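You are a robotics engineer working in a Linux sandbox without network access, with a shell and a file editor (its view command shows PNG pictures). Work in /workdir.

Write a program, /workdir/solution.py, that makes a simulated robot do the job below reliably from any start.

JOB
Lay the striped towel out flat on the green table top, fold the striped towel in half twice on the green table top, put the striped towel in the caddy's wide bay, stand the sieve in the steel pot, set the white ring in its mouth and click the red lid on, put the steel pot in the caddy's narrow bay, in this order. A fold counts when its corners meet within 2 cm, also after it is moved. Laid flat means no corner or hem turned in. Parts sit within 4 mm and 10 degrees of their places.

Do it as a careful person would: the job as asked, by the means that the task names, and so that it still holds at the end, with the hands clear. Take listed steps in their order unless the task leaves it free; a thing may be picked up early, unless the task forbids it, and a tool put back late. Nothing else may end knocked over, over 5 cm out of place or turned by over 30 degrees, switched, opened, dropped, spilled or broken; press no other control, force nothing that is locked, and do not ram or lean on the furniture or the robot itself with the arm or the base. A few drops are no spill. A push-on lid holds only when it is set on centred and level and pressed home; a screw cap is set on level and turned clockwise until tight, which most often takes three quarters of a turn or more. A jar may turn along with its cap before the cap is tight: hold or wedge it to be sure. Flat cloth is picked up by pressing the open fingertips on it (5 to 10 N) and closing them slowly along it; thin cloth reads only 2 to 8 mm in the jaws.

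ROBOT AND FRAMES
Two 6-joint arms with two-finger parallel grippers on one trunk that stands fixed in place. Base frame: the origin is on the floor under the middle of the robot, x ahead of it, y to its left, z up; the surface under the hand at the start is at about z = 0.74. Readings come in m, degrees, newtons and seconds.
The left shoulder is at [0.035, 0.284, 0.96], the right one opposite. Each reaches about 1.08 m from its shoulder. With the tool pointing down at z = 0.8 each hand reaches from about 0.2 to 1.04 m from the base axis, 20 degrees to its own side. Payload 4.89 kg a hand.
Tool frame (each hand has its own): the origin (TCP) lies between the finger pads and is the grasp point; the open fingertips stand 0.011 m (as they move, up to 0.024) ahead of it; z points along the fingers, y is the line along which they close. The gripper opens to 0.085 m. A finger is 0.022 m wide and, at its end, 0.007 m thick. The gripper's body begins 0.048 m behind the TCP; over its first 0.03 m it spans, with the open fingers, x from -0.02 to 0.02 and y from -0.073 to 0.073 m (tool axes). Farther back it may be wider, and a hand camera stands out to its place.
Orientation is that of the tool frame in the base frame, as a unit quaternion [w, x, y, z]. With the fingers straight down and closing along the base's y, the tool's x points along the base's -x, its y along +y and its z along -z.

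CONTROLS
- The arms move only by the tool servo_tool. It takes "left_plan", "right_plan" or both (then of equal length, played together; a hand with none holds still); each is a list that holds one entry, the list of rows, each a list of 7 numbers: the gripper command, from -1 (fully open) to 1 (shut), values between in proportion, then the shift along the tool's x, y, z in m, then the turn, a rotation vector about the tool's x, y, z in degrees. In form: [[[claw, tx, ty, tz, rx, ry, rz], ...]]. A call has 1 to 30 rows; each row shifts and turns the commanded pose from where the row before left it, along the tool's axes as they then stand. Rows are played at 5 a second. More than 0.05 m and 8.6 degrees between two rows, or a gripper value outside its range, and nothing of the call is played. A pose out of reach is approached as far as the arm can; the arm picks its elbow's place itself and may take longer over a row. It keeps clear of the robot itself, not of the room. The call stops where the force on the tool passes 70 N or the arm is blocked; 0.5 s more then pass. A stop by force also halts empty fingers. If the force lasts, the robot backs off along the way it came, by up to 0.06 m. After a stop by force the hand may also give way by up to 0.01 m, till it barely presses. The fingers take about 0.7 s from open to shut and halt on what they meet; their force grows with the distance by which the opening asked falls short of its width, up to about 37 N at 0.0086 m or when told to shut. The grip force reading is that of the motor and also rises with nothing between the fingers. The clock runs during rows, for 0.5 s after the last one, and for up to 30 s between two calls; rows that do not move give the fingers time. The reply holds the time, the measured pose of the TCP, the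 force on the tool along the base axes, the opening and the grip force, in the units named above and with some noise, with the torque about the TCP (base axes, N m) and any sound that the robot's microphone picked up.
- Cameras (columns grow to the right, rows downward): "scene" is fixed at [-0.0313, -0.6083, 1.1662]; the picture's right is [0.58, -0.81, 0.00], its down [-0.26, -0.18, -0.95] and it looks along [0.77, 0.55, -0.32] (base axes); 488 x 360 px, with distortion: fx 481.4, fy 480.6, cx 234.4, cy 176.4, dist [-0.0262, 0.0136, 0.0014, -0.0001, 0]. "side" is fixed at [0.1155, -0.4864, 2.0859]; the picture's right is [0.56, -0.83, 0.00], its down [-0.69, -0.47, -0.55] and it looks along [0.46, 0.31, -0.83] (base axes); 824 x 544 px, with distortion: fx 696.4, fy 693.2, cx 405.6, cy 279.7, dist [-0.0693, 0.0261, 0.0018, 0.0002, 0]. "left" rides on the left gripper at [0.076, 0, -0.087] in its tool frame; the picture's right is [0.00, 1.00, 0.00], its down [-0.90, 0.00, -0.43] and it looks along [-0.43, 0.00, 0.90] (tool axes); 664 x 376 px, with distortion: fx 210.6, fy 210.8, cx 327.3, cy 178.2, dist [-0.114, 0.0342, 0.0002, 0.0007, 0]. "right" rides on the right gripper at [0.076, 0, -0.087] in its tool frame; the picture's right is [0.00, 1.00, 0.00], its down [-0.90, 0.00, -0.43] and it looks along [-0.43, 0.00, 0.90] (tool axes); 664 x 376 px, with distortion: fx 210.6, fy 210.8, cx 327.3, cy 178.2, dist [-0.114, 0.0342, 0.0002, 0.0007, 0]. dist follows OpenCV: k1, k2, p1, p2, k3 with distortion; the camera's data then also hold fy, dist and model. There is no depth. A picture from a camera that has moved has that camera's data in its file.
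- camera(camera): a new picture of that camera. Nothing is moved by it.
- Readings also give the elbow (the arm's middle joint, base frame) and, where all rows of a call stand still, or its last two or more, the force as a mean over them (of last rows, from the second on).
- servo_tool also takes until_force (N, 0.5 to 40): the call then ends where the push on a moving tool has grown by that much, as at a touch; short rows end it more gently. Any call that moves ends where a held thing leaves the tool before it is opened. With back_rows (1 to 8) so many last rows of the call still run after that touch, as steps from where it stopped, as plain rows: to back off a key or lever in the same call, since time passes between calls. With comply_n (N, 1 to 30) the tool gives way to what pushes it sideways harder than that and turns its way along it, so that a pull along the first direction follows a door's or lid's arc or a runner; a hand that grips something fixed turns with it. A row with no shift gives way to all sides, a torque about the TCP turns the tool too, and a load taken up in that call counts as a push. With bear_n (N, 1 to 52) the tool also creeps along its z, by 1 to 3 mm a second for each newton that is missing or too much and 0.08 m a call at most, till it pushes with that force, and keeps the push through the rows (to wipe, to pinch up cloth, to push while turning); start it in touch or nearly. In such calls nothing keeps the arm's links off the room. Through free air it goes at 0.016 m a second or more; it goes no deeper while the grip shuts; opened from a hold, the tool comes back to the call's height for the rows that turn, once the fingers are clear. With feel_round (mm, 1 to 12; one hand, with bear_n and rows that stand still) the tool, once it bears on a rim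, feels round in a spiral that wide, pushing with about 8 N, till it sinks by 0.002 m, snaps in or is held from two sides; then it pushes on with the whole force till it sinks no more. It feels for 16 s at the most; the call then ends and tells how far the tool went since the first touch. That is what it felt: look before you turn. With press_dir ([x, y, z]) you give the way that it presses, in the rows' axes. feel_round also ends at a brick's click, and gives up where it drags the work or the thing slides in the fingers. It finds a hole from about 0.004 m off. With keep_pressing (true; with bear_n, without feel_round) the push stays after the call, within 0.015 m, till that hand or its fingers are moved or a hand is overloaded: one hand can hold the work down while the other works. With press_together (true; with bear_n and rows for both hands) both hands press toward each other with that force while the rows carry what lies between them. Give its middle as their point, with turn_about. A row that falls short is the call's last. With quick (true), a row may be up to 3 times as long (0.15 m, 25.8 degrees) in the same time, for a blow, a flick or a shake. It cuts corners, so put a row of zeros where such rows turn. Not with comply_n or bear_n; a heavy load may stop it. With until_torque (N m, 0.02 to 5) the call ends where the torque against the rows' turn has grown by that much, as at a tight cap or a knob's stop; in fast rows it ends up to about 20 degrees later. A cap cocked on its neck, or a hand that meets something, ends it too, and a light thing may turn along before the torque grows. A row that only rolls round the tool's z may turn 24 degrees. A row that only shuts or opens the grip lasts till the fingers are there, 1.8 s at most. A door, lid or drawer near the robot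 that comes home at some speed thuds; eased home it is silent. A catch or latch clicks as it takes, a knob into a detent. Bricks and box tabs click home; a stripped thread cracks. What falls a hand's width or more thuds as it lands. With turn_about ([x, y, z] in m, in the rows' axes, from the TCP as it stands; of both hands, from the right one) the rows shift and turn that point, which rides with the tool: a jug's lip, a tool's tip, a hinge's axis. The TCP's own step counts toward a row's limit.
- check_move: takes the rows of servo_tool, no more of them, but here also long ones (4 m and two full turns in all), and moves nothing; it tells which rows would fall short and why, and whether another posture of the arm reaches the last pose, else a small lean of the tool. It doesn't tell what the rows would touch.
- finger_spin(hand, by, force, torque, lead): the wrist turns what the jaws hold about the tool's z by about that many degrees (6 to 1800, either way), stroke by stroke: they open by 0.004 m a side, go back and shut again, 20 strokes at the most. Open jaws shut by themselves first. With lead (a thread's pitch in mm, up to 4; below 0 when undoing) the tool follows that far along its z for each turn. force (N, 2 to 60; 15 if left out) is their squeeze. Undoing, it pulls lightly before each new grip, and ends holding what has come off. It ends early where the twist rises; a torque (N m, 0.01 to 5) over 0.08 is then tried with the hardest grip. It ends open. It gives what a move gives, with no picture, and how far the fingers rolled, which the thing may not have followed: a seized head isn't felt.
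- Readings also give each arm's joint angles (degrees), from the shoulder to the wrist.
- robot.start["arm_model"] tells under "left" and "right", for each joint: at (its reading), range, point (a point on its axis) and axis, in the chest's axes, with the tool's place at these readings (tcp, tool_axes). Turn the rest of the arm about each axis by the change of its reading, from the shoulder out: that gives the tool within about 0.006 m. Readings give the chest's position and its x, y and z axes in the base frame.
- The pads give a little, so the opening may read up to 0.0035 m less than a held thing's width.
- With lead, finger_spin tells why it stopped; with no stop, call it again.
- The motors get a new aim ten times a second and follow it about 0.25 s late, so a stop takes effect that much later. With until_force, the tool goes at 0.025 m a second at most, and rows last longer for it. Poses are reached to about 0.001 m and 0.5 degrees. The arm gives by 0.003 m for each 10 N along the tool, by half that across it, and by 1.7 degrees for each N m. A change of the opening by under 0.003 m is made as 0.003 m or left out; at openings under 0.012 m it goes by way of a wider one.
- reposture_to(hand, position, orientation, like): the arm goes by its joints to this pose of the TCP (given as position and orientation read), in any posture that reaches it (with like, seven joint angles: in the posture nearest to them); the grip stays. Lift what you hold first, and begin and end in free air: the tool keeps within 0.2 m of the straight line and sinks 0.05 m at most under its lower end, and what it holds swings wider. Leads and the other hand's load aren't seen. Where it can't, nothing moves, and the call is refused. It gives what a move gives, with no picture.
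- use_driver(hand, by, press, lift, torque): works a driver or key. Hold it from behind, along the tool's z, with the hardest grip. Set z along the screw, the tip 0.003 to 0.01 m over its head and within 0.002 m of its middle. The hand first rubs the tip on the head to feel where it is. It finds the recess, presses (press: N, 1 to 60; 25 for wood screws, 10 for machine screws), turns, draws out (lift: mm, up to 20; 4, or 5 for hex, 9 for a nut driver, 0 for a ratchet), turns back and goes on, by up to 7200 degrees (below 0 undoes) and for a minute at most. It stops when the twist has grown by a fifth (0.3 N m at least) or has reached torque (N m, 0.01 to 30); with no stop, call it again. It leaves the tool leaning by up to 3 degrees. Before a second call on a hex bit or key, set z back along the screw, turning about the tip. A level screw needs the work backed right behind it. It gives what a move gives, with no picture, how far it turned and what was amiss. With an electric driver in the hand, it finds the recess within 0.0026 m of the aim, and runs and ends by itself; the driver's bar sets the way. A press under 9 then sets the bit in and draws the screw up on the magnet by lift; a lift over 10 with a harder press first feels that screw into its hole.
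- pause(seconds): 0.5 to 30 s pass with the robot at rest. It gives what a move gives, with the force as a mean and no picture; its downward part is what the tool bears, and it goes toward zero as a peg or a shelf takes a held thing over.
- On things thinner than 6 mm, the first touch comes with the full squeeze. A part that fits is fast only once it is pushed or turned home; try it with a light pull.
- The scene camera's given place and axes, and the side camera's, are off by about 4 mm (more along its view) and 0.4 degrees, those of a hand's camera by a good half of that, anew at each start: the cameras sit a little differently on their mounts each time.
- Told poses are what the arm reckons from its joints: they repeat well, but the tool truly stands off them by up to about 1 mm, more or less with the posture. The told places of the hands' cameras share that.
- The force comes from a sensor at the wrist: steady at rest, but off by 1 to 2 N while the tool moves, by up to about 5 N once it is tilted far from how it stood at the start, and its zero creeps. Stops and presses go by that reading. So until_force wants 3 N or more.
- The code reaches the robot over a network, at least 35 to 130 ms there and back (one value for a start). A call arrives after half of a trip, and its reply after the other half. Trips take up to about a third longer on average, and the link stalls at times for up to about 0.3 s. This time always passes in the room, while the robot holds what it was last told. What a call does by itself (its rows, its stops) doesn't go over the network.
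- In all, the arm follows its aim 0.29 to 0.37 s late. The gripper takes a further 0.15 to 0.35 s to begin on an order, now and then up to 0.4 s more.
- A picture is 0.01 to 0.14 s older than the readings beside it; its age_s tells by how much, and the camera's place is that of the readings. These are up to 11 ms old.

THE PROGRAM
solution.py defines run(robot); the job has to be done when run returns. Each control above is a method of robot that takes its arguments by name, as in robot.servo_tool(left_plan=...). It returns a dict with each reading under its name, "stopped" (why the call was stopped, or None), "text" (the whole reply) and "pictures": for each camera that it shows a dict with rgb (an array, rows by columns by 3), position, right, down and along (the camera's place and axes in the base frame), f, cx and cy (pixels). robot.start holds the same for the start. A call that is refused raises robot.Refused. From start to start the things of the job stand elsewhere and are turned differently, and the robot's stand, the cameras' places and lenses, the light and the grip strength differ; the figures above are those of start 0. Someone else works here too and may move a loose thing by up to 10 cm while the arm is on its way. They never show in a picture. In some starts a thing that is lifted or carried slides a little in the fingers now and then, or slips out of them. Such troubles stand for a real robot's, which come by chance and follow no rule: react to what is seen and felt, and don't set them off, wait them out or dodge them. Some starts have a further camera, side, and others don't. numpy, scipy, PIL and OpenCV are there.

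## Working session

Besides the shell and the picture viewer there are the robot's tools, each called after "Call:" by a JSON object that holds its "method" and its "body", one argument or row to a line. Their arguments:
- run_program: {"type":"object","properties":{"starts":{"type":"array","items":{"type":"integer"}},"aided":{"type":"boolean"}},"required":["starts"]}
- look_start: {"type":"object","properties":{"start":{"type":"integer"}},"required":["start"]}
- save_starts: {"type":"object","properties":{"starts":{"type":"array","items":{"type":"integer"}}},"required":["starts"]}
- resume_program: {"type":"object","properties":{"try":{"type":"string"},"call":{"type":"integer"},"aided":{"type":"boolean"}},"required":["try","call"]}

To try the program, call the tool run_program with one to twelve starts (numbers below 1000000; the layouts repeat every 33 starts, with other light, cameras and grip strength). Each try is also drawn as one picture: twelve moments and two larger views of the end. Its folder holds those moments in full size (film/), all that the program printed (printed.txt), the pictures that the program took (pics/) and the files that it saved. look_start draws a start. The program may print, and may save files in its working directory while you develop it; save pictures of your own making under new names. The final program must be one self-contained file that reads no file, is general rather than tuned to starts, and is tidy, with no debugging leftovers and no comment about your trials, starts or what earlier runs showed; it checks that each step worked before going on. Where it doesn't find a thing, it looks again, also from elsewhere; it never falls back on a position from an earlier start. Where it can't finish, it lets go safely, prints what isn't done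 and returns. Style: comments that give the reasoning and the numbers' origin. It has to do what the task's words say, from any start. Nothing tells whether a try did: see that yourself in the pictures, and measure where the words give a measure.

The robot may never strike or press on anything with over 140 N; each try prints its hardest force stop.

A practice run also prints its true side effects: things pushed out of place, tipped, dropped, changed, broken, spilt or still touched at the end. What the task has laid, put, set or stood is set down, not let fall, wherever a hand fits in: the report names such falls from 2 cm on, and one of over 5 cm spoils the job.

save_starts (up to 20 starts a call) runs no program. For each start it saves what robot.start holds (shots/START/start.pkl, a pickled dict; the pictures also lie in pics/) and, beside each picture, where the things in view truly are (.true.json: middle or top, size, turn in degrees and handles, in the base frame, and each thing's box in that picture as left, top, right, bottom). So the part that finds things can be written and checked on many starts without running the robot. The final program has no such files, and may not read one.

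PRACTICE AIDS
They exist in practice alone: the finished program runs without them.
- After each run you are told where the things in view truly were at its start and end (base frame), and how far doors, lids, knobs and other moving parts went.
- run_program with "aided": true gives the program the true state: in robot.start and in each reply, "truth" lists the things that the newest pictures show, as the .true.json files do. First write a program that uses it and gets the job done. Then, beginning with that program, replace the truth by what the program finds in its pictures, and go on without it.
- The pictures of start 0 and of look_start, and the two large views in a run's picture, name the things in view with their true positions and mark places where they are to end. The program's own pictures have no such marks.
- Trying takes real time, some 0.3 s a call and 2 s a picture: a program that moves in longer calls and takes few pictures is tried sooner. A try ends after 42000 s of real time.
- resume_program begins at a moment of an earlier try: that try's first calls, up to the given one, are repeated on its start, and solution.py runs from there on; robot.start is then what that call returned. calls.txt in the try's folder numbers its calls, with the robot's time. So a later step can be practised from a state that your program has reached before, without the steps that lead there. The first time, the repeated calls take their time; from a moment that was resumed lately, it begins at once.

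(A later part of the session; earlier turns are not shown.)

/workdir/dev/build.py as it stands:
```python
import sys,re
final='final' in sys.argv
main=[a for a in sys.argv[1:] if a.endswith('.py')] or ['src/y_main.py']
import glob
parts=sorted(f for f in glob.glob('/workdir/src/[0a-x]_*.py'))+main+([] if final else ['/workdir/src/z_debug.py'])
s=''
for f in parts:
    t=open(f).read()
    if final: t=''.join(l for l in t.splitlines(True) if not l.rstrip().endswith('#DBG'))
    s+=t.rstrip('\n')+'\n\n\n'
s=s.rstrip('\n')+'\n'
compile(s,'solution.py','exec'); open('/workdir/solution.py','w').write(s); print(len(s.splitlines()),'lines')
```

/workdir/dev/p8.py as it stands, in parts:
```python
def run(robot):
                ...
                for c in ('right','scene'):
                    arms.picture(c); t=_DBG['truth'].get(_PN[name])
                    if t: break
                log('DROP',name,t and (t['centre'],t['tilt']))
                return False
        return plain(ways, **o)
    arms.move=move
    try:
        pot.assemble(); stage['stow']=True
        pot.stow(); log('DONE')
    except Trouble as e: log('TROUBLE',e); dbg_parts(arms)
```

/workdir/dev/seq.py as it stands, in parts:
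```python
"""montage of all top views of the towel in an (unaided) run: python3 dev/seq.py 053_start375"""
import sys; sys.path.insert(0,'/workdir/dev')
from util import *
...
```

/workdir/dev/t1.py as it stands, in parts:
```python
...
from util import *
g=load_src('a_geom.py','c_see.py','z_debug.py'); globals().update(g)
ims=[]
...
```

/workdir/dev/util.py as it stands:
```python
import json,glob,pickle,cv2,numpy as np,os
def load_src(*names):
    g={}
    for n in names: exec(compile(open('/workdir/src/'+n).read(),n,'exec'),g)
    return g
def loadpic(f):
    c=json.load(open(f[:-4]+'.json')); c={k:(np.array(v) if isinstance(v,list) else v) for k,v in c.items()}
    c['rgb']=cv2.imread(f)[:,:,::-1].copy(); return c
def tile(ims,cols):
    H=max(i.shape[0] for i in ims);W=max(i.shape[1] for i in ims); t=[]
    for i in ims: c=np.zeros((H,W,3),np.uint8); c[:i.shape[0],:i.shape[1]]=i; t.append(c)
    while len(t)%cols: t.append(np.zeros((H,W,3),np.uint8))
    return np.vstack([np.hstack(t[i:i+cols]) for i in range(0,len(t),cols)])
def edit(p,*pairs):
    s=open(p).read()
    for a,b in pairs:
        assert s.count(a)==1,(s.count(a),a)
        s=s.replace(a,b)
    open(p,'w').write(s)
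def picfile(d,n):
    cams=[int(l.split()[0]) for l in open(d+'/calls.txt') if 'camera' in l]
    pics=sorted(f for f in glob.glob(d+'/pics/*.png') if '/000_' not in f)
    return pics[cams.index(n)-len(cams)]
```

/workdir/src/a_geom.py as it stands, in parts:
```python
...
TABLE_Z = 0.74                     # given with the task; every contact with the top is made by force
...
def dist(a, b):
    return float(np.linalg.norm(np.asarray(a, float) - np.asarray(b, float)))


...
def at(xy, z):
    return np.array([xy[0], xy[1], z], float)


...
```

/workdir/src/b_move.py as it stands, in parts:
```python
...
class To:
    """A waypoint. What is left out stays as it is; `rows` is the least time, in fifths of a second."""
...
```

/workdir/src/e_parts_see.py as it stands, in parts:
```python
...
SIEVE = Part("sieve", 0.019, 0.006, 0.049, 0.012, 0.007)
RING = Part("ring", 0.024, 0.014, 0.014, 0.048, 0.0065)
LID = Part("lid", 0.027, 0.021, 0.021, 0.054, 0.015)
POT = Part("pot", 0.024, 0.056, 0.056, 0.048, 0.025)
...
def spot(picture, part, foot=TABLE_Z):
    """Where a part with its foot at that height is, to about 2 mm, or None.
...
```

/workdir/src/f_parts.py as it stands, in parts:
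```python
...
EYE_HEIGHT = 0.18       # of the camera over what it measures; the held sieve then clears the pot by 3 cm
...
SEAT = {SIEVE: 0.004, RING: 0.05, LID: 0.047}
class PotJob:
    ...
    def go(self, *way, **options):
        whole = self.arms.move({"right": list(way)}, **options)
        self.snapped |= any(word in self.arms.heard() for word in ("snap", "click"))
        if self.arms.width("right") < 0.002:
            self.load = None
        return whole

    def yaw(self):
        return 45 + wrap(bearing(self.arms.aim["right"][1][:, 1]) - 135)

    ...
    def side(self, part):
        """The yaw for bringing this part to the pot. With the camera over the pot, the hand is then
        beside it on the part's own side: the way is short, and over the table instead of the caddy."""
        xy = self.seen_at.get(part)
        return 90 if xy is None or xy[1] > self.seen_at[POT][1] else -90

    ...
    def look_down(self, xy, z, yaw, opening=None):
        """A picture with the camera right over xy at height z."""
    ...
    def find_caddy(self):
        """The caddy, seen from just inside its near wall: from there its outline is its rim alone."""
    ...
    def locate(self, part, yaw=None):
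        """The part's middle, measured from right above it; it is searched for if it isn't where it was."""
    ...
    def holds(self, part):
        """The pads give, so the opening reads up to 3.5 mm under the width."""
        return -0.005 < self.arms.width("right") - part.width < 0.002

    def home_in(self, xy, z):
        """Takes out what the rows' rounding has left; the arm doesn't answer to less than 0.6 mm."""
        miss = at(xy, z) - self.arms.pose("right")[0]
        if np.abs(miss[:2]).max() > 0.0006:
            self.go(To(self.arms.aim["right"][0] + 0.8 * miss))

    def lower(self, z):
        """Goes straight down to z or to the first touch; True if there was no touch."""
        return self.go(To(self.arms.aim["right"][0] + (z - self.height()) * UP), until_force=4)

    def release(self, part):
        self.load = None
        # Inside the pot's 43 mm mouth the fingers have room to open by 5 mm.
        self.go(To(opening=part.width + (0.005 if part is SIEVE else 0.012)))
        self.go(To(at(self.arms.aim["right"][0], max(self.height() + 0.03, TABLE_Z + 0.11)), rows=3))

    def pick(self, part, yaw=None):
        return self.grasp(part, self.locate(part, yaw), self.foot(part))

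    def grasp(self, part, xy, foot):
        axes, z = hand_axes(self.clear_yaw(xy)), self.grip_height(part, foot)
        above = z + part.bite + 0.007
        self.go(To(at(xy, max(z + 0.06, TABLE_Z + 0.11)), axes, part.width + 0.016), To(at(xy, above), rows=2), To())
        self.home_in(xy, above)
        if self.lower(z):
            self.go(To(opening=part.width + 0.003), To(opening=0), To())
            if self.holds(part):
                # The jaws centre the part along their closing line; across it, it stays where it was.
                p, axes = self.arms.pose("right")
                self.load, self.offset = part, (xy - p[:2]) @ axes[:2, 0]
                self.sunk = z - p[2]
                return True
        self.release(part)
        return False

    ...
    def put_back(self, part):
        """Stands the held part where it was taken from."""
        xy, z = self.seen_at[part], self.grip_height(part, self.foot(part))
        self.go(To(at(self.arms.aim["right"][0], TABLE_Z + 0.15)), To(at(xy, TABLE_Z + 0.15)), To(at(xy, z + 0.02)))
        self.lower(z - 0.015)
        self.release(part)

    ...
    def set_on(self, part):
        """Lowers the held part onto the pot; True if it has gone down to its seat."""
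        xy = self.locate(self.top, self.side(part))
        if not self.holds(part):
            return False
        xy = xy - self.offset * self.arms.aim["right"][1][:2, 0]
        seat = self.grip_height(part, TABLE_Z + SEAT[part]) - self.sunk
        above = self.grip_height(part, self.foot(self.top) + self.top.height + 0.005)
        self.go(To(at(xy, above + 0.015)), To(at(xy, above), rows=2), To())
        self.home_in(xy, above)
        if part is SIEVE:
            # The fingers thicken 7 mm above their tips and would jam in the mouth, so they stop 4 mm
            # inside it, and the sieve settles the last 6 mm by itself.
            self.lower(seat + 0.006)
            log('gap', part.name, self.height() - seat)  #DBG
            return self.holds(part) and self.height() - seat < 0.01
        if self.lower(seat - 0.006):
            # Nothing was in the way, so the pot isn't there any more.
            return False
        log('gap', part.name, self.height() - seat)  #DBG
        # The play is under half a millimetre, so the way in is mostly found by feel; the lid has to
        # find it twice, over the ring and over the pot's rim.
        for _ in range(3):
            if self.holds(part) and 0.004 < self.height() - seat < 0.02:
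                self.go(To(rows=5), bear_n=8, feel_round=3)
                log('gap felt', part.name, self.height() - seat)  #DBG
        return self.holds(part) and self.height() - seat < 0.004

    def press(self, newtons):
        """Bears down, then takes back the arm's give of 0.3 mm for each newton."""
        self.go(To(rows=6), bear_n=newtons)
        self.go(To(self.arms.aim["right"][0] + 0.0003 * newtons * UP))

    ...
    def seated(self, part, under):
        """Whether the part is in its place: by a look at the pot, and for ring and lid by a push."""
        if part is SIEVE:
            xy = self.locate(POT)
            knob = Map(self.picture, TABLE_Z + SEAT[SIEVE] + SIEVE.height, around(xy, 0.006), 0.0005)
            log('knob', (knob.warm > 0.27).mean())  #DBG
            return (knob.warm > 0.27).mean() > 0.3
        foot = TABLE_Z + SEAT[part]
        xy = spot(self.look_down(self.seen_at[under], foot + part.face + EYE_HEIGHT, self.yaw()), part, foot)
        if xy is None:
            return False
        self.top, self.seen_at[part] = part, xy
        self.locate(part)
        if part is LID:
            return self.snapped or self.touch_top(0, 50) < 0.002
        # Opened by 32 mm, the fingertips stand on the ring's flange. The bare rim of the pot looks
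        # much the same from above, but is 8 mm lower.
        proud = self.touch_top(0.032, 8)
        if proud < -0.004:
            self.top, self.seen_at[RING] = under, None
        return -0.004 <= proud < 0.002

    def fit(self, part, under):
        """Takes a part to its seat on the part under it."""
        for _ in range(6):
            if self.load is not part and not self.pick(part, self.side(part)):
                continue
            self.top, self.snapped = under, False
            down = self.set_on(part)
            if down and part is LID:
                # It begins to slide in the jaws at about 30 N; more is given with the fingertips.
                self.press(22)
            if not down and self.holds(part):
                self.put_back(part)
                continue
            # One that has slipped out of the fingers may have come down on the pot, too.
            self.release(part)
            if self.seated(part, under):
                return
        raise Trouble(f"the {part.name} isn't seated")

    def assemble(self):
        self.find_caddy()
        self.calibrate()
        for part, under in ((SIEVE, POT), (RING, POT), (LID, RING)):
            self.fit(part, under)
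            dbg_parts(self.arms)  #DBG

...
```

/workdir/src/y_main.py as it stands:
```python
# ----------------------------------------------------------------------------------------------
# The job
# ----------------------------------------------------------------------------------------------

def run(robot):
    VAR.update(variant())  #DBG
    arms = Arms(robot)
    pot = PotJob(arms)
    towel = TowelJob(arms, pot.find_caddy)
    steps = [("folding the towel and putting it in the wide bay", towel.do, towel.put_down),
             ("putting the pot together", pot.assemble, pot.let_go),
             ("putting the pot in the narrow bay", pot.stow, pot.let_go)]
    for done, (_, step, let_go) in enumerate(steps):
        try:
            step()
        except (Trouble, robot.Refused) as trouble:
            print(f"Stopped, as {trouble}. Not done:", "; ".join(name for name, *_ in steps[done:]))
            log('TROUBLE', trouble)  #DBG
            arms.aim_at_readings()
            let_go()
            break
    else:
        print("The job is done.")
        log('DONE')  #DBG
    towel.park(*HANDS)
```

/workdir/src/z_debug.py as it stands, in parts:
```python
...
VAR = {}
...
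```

```bash
cd /workdir; python3 - <<'E'
import glob,re,numpy as np
fl=[];gs=[]
for f in sorted(glob.glob('runs/*/log.txt')):
    for l in open(f):
        if l.startswith('floor'): fl.append((float(l.split()[1]),f.split('/')[1]))
        if l.startswith('gap sieve'): gs.append((float(l.split()[2]),f.split('/')[1]))
print(len(fl),sorted(fl)[:3],sorted(fl)[-8:]); print(len(gs),sorted(gs)[:3],sorted(gs)[-8:])
E
for r in 033_start314 044_start3 044_start6 045_start1 056_start26; do echo == $r; grep -B2 "held thing left" runs/$r/log.txt | cut -c1-210; done
python3 - <<'E'
import cv2,glob,sys,json,numpy as np
sys.path.insert(0,'/workdir/dev')
from util import *
g=load_src('a_geom.py')
d='/workdir/runs/057_start8'
ims=[]
for f in sorted(glob.glob(d+'/pics/*right.png'))[:40]:
    p=loadpic(f); uv=g['project'](p,np.array([0.668,-0.241,0.753]))
    if np.isfinite(uv).all() and 40<uv[0]<620 and 40<uv[1]<330:
        u,v=uv.astype(int); c=p['rgb'][v-40:v+40,u-40:u+40,::-1]; c=cv2.resize(c,None,fx=3,fy=3,interpolation=cv2.INTER_CUBIC); cv2.putText(c,f[-13:-10],(3,14),0,0.5,(0,0,255),1); ims.append(c)
cv2.imwrite('/workdir/dev/m.png',tile(ims[:15],5))
E
```

```text
98 [(-0.0004, '012_start22'), (-0.0004, '027_start16'), (-0.0003, '013_start119')] [(0.0003, '027_start285'), (0.0003, '037_start334'), (0.0003, '049_start322'), (0.0003, '052_start362'), (0.0003, '056_start2'), (0.0004, '012_start5'), (0.0004, '033_start323'), (0.0004, '049_start331')]
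116 [(0.0005, '008_start0'), (0.0008, '009_start0'), (0.0014, '008_start1')] [(0.0067, '025_start211'), (0.0067, '025_start219'), (0.0067, '037_start333'), (0.0067, '057_start9'), (0.0068, '033_start313'), (0.0068, '033_start325'), (0.007, '057_start11'), (0.0074, '057_start0')]
== 033_start314
[209] t=399.4 +1.2 1 rows {'until_force': 4} | r [0.6801, -0.2899, 0.8065] e=[-1.6, 0.1, -1.5] F=[-0.1, 0.5, 0.5] w=0.0276
[210] t=401.3 +1.9 3 rows  | r [0.6801, -0.2899, 0.8065] e=[-1.6, 0.1, -1.5] F=[-0.2, 0.4, 0.6] w=0.0119
[211] t=402.5 +1.2 8 rows {'quick': False} | r [0.6929, -0.2266, 0.8817] e=[-29.0, -144.9, -7.3] F=[0.1, -0.4, 0.9] w=0.0 !! stopped in row 4 (right hand): the held thing left the tool; the commanded pose is no
== 044_start3
[19] t=26.4 +1.3 1 rows {'until_force': 4} | r [0.7279, -0.2045, 0.8063] e=[-0.0, 0.5, 0.0] F=[-0.3, 0.3, 0.2] w=0.0284
[20] t=28.6 +2.2 3 rows  | r [0.7279, -0.2045, 0.8063] e=[-0.0, 0.5, 0.0] F=[-0.3, -0.0, 0.2] w=0.012
[21] t=30.4 +1.8 15 rows  | r [0.7275, -0.2047, 0.8497] e=[-0.4, 0.3, -0.3] F=[1.0, -0.5, 0.5] w=0.0 !! stopped in row 5 (right hand): the held thing left the tool; the commanded pose is now the measured one st
--
[37] t=52.4 +1.3 1 rows {'until_force': 4} | r [0.7449, -0.2098, 0.8065] e=[-0.1, -0.0, 0.2] F=[0.3, 0.4, 0.5] w=0.028
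[38] t=54.3 +1.9 3 rows  | r [0.7449, -0.2098, 0.8065] e=[-0.1, -0.0, 0.2] F=[0.2, 0.4, 0.5] w=0.012
[39] t=56.2 +1.9 15 rows  | r [0.7451, -0.2096, 0.8502] e=[0.1, 0.2, 0.2] F=[1.4, -0.3, 0.6] w=0.0 !! stopped in row 7 (right hand): the held thing left the tool; the commanded pose is now the measured one stop
== 044_start6
[19] t=26.4 +1.2 1 rows {'until_force': 4} | r [0.682, -0.1554, 0.8058] e=[-0.2, 0.0, -0.2] F=[0.5, -0.4, 0.6] w=0.0275
[20] t=28.3 +1.9 3 rows  | r [0.6819, -0.1554, 0.8058] e=[-0.3, 0.0, -0.2] F=[0.5, -0.6, 0.6] w=0.0115
[21] t=29.7 +1.4 15 rows  | r [0.6817, -0.1555, 0.8503] e=[-0.5, -0.1, 0.3] F=[-0.1, -0.8, 0.4] w=0.0 !! stopped in row 5 (right hand): the held thing left the tool; the commanded pose is now the measured one s
== 045_start1
[9] t=11.2 +1.3 1 rows {'until_force': 4} | r [0.6535, -0.1605, 0.8062] e=[0.1, 0.3, 0.3] F=[0.0, -0.3, 0.3] w=0.0281
[10] t=13.2 +2.0 3 rows  | r [0.6536, -0.1604, 0.8058] e=[0.2, 0.4, -0.1] F=[0.2, -0.4, 0.1] w=0.012
[11] t=14.6 +1.4 30 rows  | r [0.67, -0.1262, 0.8901] e=[-46.4, -143.7, -18.8] F=[0.3, 0.0, 0.0] w=0.0 !! stopped in row 5 (right hand): the held thing left the tool; the commanded pose is now the measured one 
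== 056_start26
[38] t=58.4 +1.3 1 rows {'until_force': 4} | r [0.7288, 0.1082, 0.8067] e=[-0.7, 0.1, 1.0] F=[-0.1, 0.3, 0.8] w=0.0282
[39] t=60.3 +1.9 3 rows  | r [0.7288, 0.1082, 0.8067] e=[-0.7, 0.1, 1.0] F=[-0.2, 0.1, 0.7] w=0.0115
[40] t=61.9 +1.6 7 rows {'quick': False} | r [0.7206, 0.054, 0.8858] e=[4.9, 37.0, -3.2] F=[-0.5, 0.5, 0.3] w=0.0 !! stopped in row 5 (right hand): the held thing left the tool; the commanded pose is now the me
```

View /workdir/dev/m.png

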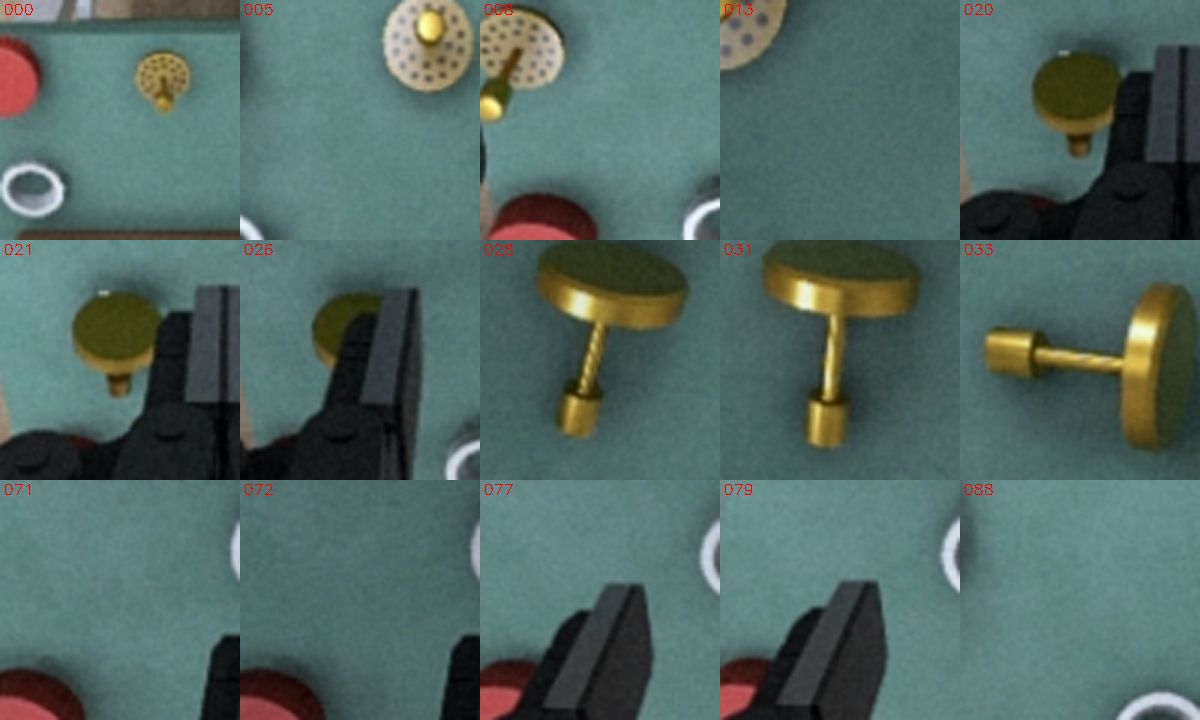

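```bash
cd /workdir; for s in 4 5; do echo "=== $s"; awk -v p="$([ $s = 4 ] && echo 'proud ring' || echo 'DROPPING sieve')" 'index($0,p){f=1} f' runs/057_start$s/log.txt | grep -v "cam right" | cut -c1-200 | head -34; done
```

```text
=== 4
proud ring -0.0082
[51] t=72.2 +1.2 2 rows  | r [0.7214, -0.1303, 0.8655] e=[-0.0, 0.6, -1.7] F=[0.3, -0.2, -0.2] w=0.0323
[52] t=74.7 +2.5 8 rows {'quick': True} | r [0.7561, -0.2193, 0.9718] e=[0.1, 0.7, -1.2] F=[-0.3, -0.5, 0.0] w=0.0848
[54] t=77.1 +2.4 6 rows {'quick': True} | r [0.6833, -0.2004, 0.8459] e=[-0.6, 0.4, -1.1] F=[0.1, -0.2, 0.1] w=0.0848
centre ring [0.6851, -0.2714] 0.0233 0.9667 0.0001
   PART ring err mm [-1.3, -0.4]
[56] t=79.4 +2.3 5 rows  | r [0.6822, -0.2737, 0.7813] e=[-0.5, -0.3, -0.9] F=[0.1, -0.3, -0.1] w=0.064
[57] t=80.8 +1.4 1 rows {'until_force': 4} | r [0.6823, -0.2737, 0.7682] e=[-0.4, -0.3, -1.3] F=[-0.2, 0.0, 0.5] w=0.064
[58] t=83.8 +3.0 3 rows  | r [0.6831, -0.2735, 0.7705] e=[0.4, -0.1, 1.0] F=[-0.6, 0.0, 3.6] w=0.0383
[59] t=85.6 +1.8 1 rows  | r [0.683, -0.2736, 0.7705] e=[0.3, -0.2, 1.0] F=[-0.0, -0.0, 0.3] w=0.0604
[60] t=87.0 +1.4 3 rows  | r [0.6825, -0.2735, 0.8484] e=[-0.2, -0.1, -1.6] F=[0.7, -0.2, -0.2] w=0.0607
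[61] t=90.0 +3.0 11 rows {'quick': True} | r [0.6828, -0.3493, 0.8463] e=[0.1, 0.1, -0.7] F=[0.6, 0.3, -0.1] w=0.0604
centre ring [0.6795, -0.2752] 0.0233 1.0 0.0001
   PART ring err mm [-1.1, -0.2]
[63] t=92.2 +2.2 5 rows  | r [0.6818, -0.2726, 0.7811] e=[-0.1, 0.6, -1.1] F=[0.0, 0.1, 0.2] w=0.0644
[64] t=93.5 +1.3 1 rows {'until_force': 4} | r [0.6821, -0.2726, 0.7689] e=[0.2, 0.6, -0.8] F=[0.1, 0.6, 0.0] w=0.0644
[65] t=95.1 +1.6 3 rows  | r [0.6819, -0.2729, 0.7704] e=[0.0, 0.3, 0.7] F=[-0.5, 0.2, 2.8] w=0.0383 !! stopped in row 2 (right hand): the force on the tool passed its limit at 70 N (the readings are 
[66] t=96.5 +1.4 1 rows  | r [0.682, -0.273, 0.7704] e=[0.1, -0.1, 0.0] F=[0.3, -0.1, 0.4] w=0.0601 stops so far: 1, the hardest at 70 N
[67] t=98.0 +1.5 3 rows  | r [0.6819, -0.2728, 0.8496] e=[0.0, 0.1, -0.4] F=[0.1, 0.3, -0.5] w=0.0601 stops so far: 1, the hardest at 70 N
[68] t=100.1 +2.1 2 rows {'quick': True} | r [0.6818, -0.3481, 0.8468] e=[-0.1, 1.1, -0.2] F=[0.0, 0.3, 0.3] w=0.0601 stops so far: 1, the hardest at 70 N
centre ring [0.6783, -0.2751] 0.0233 1.0 0.0001
   PART ring err mm [-1.3, -0.1]
[70] t=103.3 +3.2 5 rows  | r [0.6807, -0.2728, 0.7811] e=[0.0, 0.3, -1.1] F=[0.4, 0.1, 0.0] w=0.064 stops so far: 1, the hardest at 70 N
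[71] t=104.6 +1.3 1 rows {'until_force': 4} | r [0.6809, -0.2728, 0.7693] e=[0.2, 0.3, -0.4] F=[-0.1, 0.0, 0.7] w=0.064 stops so far: 1, the hardest at 70 N
[72] t=107.3 +2.7 3 rows  | r [0.6807, -0.2728, 0.7704] e=[0.0, 0.3, 0.7] F=[-0.1, 0.2, 2.1] w=0.0383 stops so far: 1, the hardest at 70 N
[73] t=109.1 +1.8 1 rows  | r [0.6807, -0.2728, 0.7695] e=[0.0, 0.3, -0.2] F=[-0.0, 0.1, 1.4] w=0.0607 stops so far: 1, the hardest at 70 N
[74] t=110.5 +1.4 3 rows  | r [0.6808, -0.2729, 0.8501] e=[0.1, 0.2, 0.1] F=[-0.1, 0.1, 0.1] w=0.0607 stops so far: 1, the hardest at 70 N
[75] t=111.7 +1.2 2 rows {'quick': True} | r [0.6804, -0.3491, 0.8466] e=[-0.3, -0.0, -0.4] F=[0.2, 0.5, 0.2] w=0.0607 stops so far: 1, the hardest at 70 N
centre ring [0.6772, -0.2752] 0.0233 1.0 0.0001
[77] t=114.0 +2.3 5 rows  | r [0.6797, -0.272, 0.7818] e=[0.1, 1.2, -0.4] F=[0.1, -0.1, 0.6] w=0.0647 stops so far: 1, the hardest at 70 N
[78] t=115.0 +1.0 1 rows  | r [0.68, -0.2738, 0.7817] e=[0.5, 0.3, -0.8] F=[-0.2, 0.2, 0.4] w=0.0647 stops so far: 1, the hardest at 70 N
[79] t=116.4 +1.4 1 rows {'until_force': 4} | r [0.6801, -0.2739, 0.7693] e=[0.6, 0.2, -0.1] F=[-0.3, -0.4, 0.1] w=0.0647 stops so far: 1, the hardest at 70 N
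[80] t=118.4 +2.0 3 rows  | r [0.6807, -0.2737, 0.7708] e=[1.2, 0.4, 1.4] F=[-0.4, -0.3, 2.5] w=0.0383 stops so far: 1, the hardest at 70 N
[81] t=120.4 +2.0 1 rows  | r [0.6805, -0.2738, 0.7708] e=[1.0, 0.3, 1.4] F=[-0.2, -0.1, 0.2] w=0.0604 stops so far: 1, the hardest at 70 N
=== 5
[16] t=22.3 +2.5 DROPPING sieve | r [0.7138, -0.2223, 0.8865] e=[-6.8, -20.1, -2.5] F=[0.2, 0.4, -0.2] w=0.0316
[17] t=24.0 +1.7 shut | r [0.7138, -0.2223, 0.8865] e=[-6.8, -20.1, -2.5] F=[0.0, 0.0, -0.3] w=0.0
DROP sieve ([0.622, -0.307, 0.753], 108)
centre pot [0.7187, -0.1273] 0.024 0.9778 0.0001
   PART pot err mm [0.4, -0.2]
[20] t=25.6 +1.6 1 rows  | r [0.7138, -0.2223, 0.8866] e=[0.0, 0.0, 0.1] F=[0.0, 0.0, -0.3] w=0.0168
[21] t=26.9 +1.3 3 rows  | r [0.7135, -0.2222, 0.9168] e=[-0.3, 0.1, 0.2] F=[0.6, 0.4, -0.8] w=0.0168
[22] t=28.0 +1.1 2 rows {'quick': True} | r [0.7301, -0.201, 0.8888] e=[-0.5, 0.6, -0.2] F=[0.4, 0.8, 0.7] w=0.0168
centre pot [0.719, -0.1273] 0.024 1.0 0.0001
   PART pot err mm [0.6, -0.1]
knob 0.0
[24] t=29.7 +1.7 3 rows {'quick': True} | r [0.6905, -0.3596, 0.8388] e=[-1.0, -0.2, -0.2] F=[1.2, 1.1, 0.5] w=0.0168
[26] t=31.0 +1.3 2 rows {'quick': True} | r [0.6339, -0.3782, 0.8389] e=[-0.7, 0.9, -0.1] F=[0.6, 0.7, -0.2] w=0.0168
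stray [0.6311, -0.3046] [834] 0.0319
[28] t=33.1 +2.1 6 rows {'quick': True} | r [0.7068, -0.304, 0.8334] e=[-0.3, 0.6, 0.4] F=[0.0, -0.2, -0.3] w=0.0851
stray [0.6336, -0.3054] [801] 0.0319
[30] t=36.2 +3.1 11 rows  | r [0.6395, -0.3025, 0.8303] e=[-0.6, 0.0, -0.6] F=[0.3, 0.6, 0.0] w=0.0241
[31] t=38.5 +2.3 1 rows {'until_force': 4} | r [0.6394, -0.3021, 0.7909] e=[-0.7, 0.4, -0.6] F=[0.0, 0.2, -0.4] w=0.0235
[32] t=40.4 +1.9 3 rows  | r [0.6395, -0.302, 0.7911] e=[-0.6, 0.5, -0.4] F=[0.0, 0.4, -0.3] w=0.0067
[33] t=41.9 +1.5 30 rows  | r [0.6498, -0.2528, 0.8613] e=[-57.6, -362.8, 71.7] F=[1.1, -0.2, -0.1] w=0.0 !! stopped in row 5 (right hand): the held thing left the tool; the commanded pose is now the 
[34] t=43.6 +1.7 1 rows {'until_force': 4} | r [0.6496, -0.2529, 0.8356] e=[-0.2, -0.1, -0.7] F=[0.4, 0.6, 0.3] w=0.0 heard: thud, thud
[35] t=46.3 +2.7 8 rows  | r [0.6189, -0.2532, 0.8609] e=[0.6, -0.4, -0.0] F=[1.1, 0.3, -0.2] w=0.016
[36] t=48.1 +1.8 5 rows {'quick': True} | r [0.7256, 0.0343, 0.8393] e=[-0.4, 0.3, 0.3] F=[0.5, 0.3, 0.5] w=0.016
[38] t=51.5 +3.4 8 rows {'quick': True} | r [0.7565, -0.2193, 0.973] e=[0.5, 0.7, -0.0] F=[1.2, 0.5, 0.0] w=0.0851
[40] t=54.5 +3.0 4 rows {'quick': True} | r [0.7764, -0.0201, 0.9728] e=[0.4, -0.1, -0.2] F=[0.6, 0.2, -0.3] w=0.0851
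[42] t=56.8 +2.3 5 rows {'quick': True} | r [0.7364, -0.3502, 0.9725] e=[0.4, -0.2, -0.5] F=[0.5, 1.2, -0.2] w=0.0851
[44] t=58.7 +1.9 4 rows {'quick': True} | r [0.8771, -0.1999, 0.9727] e=[1.1, 0.1, -0.3] F=[0.3, 0.5, -0.4] w=0.0851
[46] t=60.9 +2.2 5 rows {'quick': True} | r [0.8557, 0.1496, 0.973] e=[-0.3, -0.4, -0.0] F=[-0.1, -0.4, 0.2] w=0.0851
TROUBLE the sieve wasn't found standing on the table
   TRUE sieve [0.074, -0.672, 0.013] 108 [-0.015, 0.041]
   TRUE ring [0.696, -0.202, 0.747] 0 [0.74, 0.754]
   TRUE lid [0.69, -0.382, 0.75] 0 [0.74, 0.761]
   TRUE pot [0.72, -0.126, 0.768] 0 [0.74, 0.796]
```

```bash
cd /workdir; cat > /tmp/ed.py <<'E'
import sys; sys.path.insert(0,'/workdir/dev')
from util import edit
edit('/workdir/src/f_parts.py',
("""        self.home_in(xy, above)
        if part is SIEVE:
""","""        if not self.holds(part):
            return False
        self.home_in(xy, above)
        if part is SIEVE:
"""),
("""        foot = TABLE_Z + SEAT[part]
        xy = spot(self.look_down(self.seen_at[under], foot + part.face + EYE_HEIGHT, self.yaw()), part, foot)
        if xy is None:
            return False
        self.top, self.seen_at[part] = part, xy
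""","""        self.top, foot, xy = under, TABLE_Z + SEAT[part], self.seen_at[under]
        # Seen aslant, a part on the table may pass for one on the pot, so it counts only from right above.
        for _ in range(3):
            aimed, xy = xy, spot(self.look_down(xy, foot + part.face + EYE_HEIGHT, self.yaw()), part, foot)
            if xy is None:
                return False
            if dist(xy, aimed) < 0.03:
                break
        self.top, self.seen_at[part] = part, xy
"""),
("""        for _ in range(6):
            if self.load is not part and not self.pick(part, self.side(part)):
                continue
            self.top, self.snapped = under, False
            down = self.set_on(part)
            if down and part is LID:
                # It begins to slide in the jaws at about 30 N; more is given with the fingertips.
                self.press(22)
            if not down and self.holds(part):
                self.put_back(part)
                continue
            # One that has slipped out of the fingers may have come down on the pot, too.
            self.release(part)
            if self.seated(part, under):
""","""        for attempt in range(6):
            # A lid that didn't go on may have taken the ring along or knocked it off.
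            if attempt and part is LID and self.top is RING and not self.seated(RING, POT):
                self.fit(RING, POT)
            if self.load is not part and not self.pick(part, self.side(part)):
                continue
            self.top, self.snapped = under, False
            if self.set_on(part):
                if part is LID:
                    # It begins to slide in the jaws at about 30 N; more is given with the fingertips.
                    self.press(22)
                self.release(part)
            elif self.load:
                self.put_back(part)
                continue
            # One that has slipped out of the fingers may have come down on the pot, too.
            if self.seated(part, under):
"""),
)
edit('/workdir/dev/p8.py',
("""        pot.assemble(); stage""","""        if 'bay' in VAR:
            pot.find_caddy(); pot.locate(POT); pot.pick(SIEVE); now=arms.aim['right'][0]
            xy=pot.caddy.centre+VAR['bay'] if VAR['bay'] else pot.seen_at[LID]
            pot.go(To(at(now,0.89)),To(at(xy,0.89)),To(at(xy,0.85)),To()); pot.lower(0.8); pot.release(SIEVE)
        pot.assemble(); stage"""))
E
python3 /tmp/ed.py
python3 - <<'E'
import json
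V=[{'bay':[-0.07,0.06],'drops':{'pot':[1,0.95]}},{'bay':[-0.03,-0.09],'drops':{'ring':[2,0.5]}},{'bay':0,'drops':{'lid':[2,0.6]}},{'bay':[-0.1,0.02],'drops':{'lid':[1,0.15]}},
 {'drops':{'ring':[2,0.5],'lid':[1,0.1]}},{'drops':{'ring':[2,0.3],'pot':[1,0.1]}},{'drops':{'ring':[1,0.1],'lid':[2,0.5]}},{'drops':{'sieve':[1,0.2],'lid':[1,0.3]}},
 {'drops':{'sieve':[2,0.4],'ring':[1,0.2]}},{'drops':{'lid':[1,0.9],'pot':[1,0.85]}},{'drops':{'ring':[1,0.95],'pot':[1,0.7]}},{'drops':{}}]
json.dump(V,open('/tmp/var.json','w'))
E
echo 0 > /tmp/ctr; python3 dev/build.py dev/p8.py
```

```text
2106 lines
```

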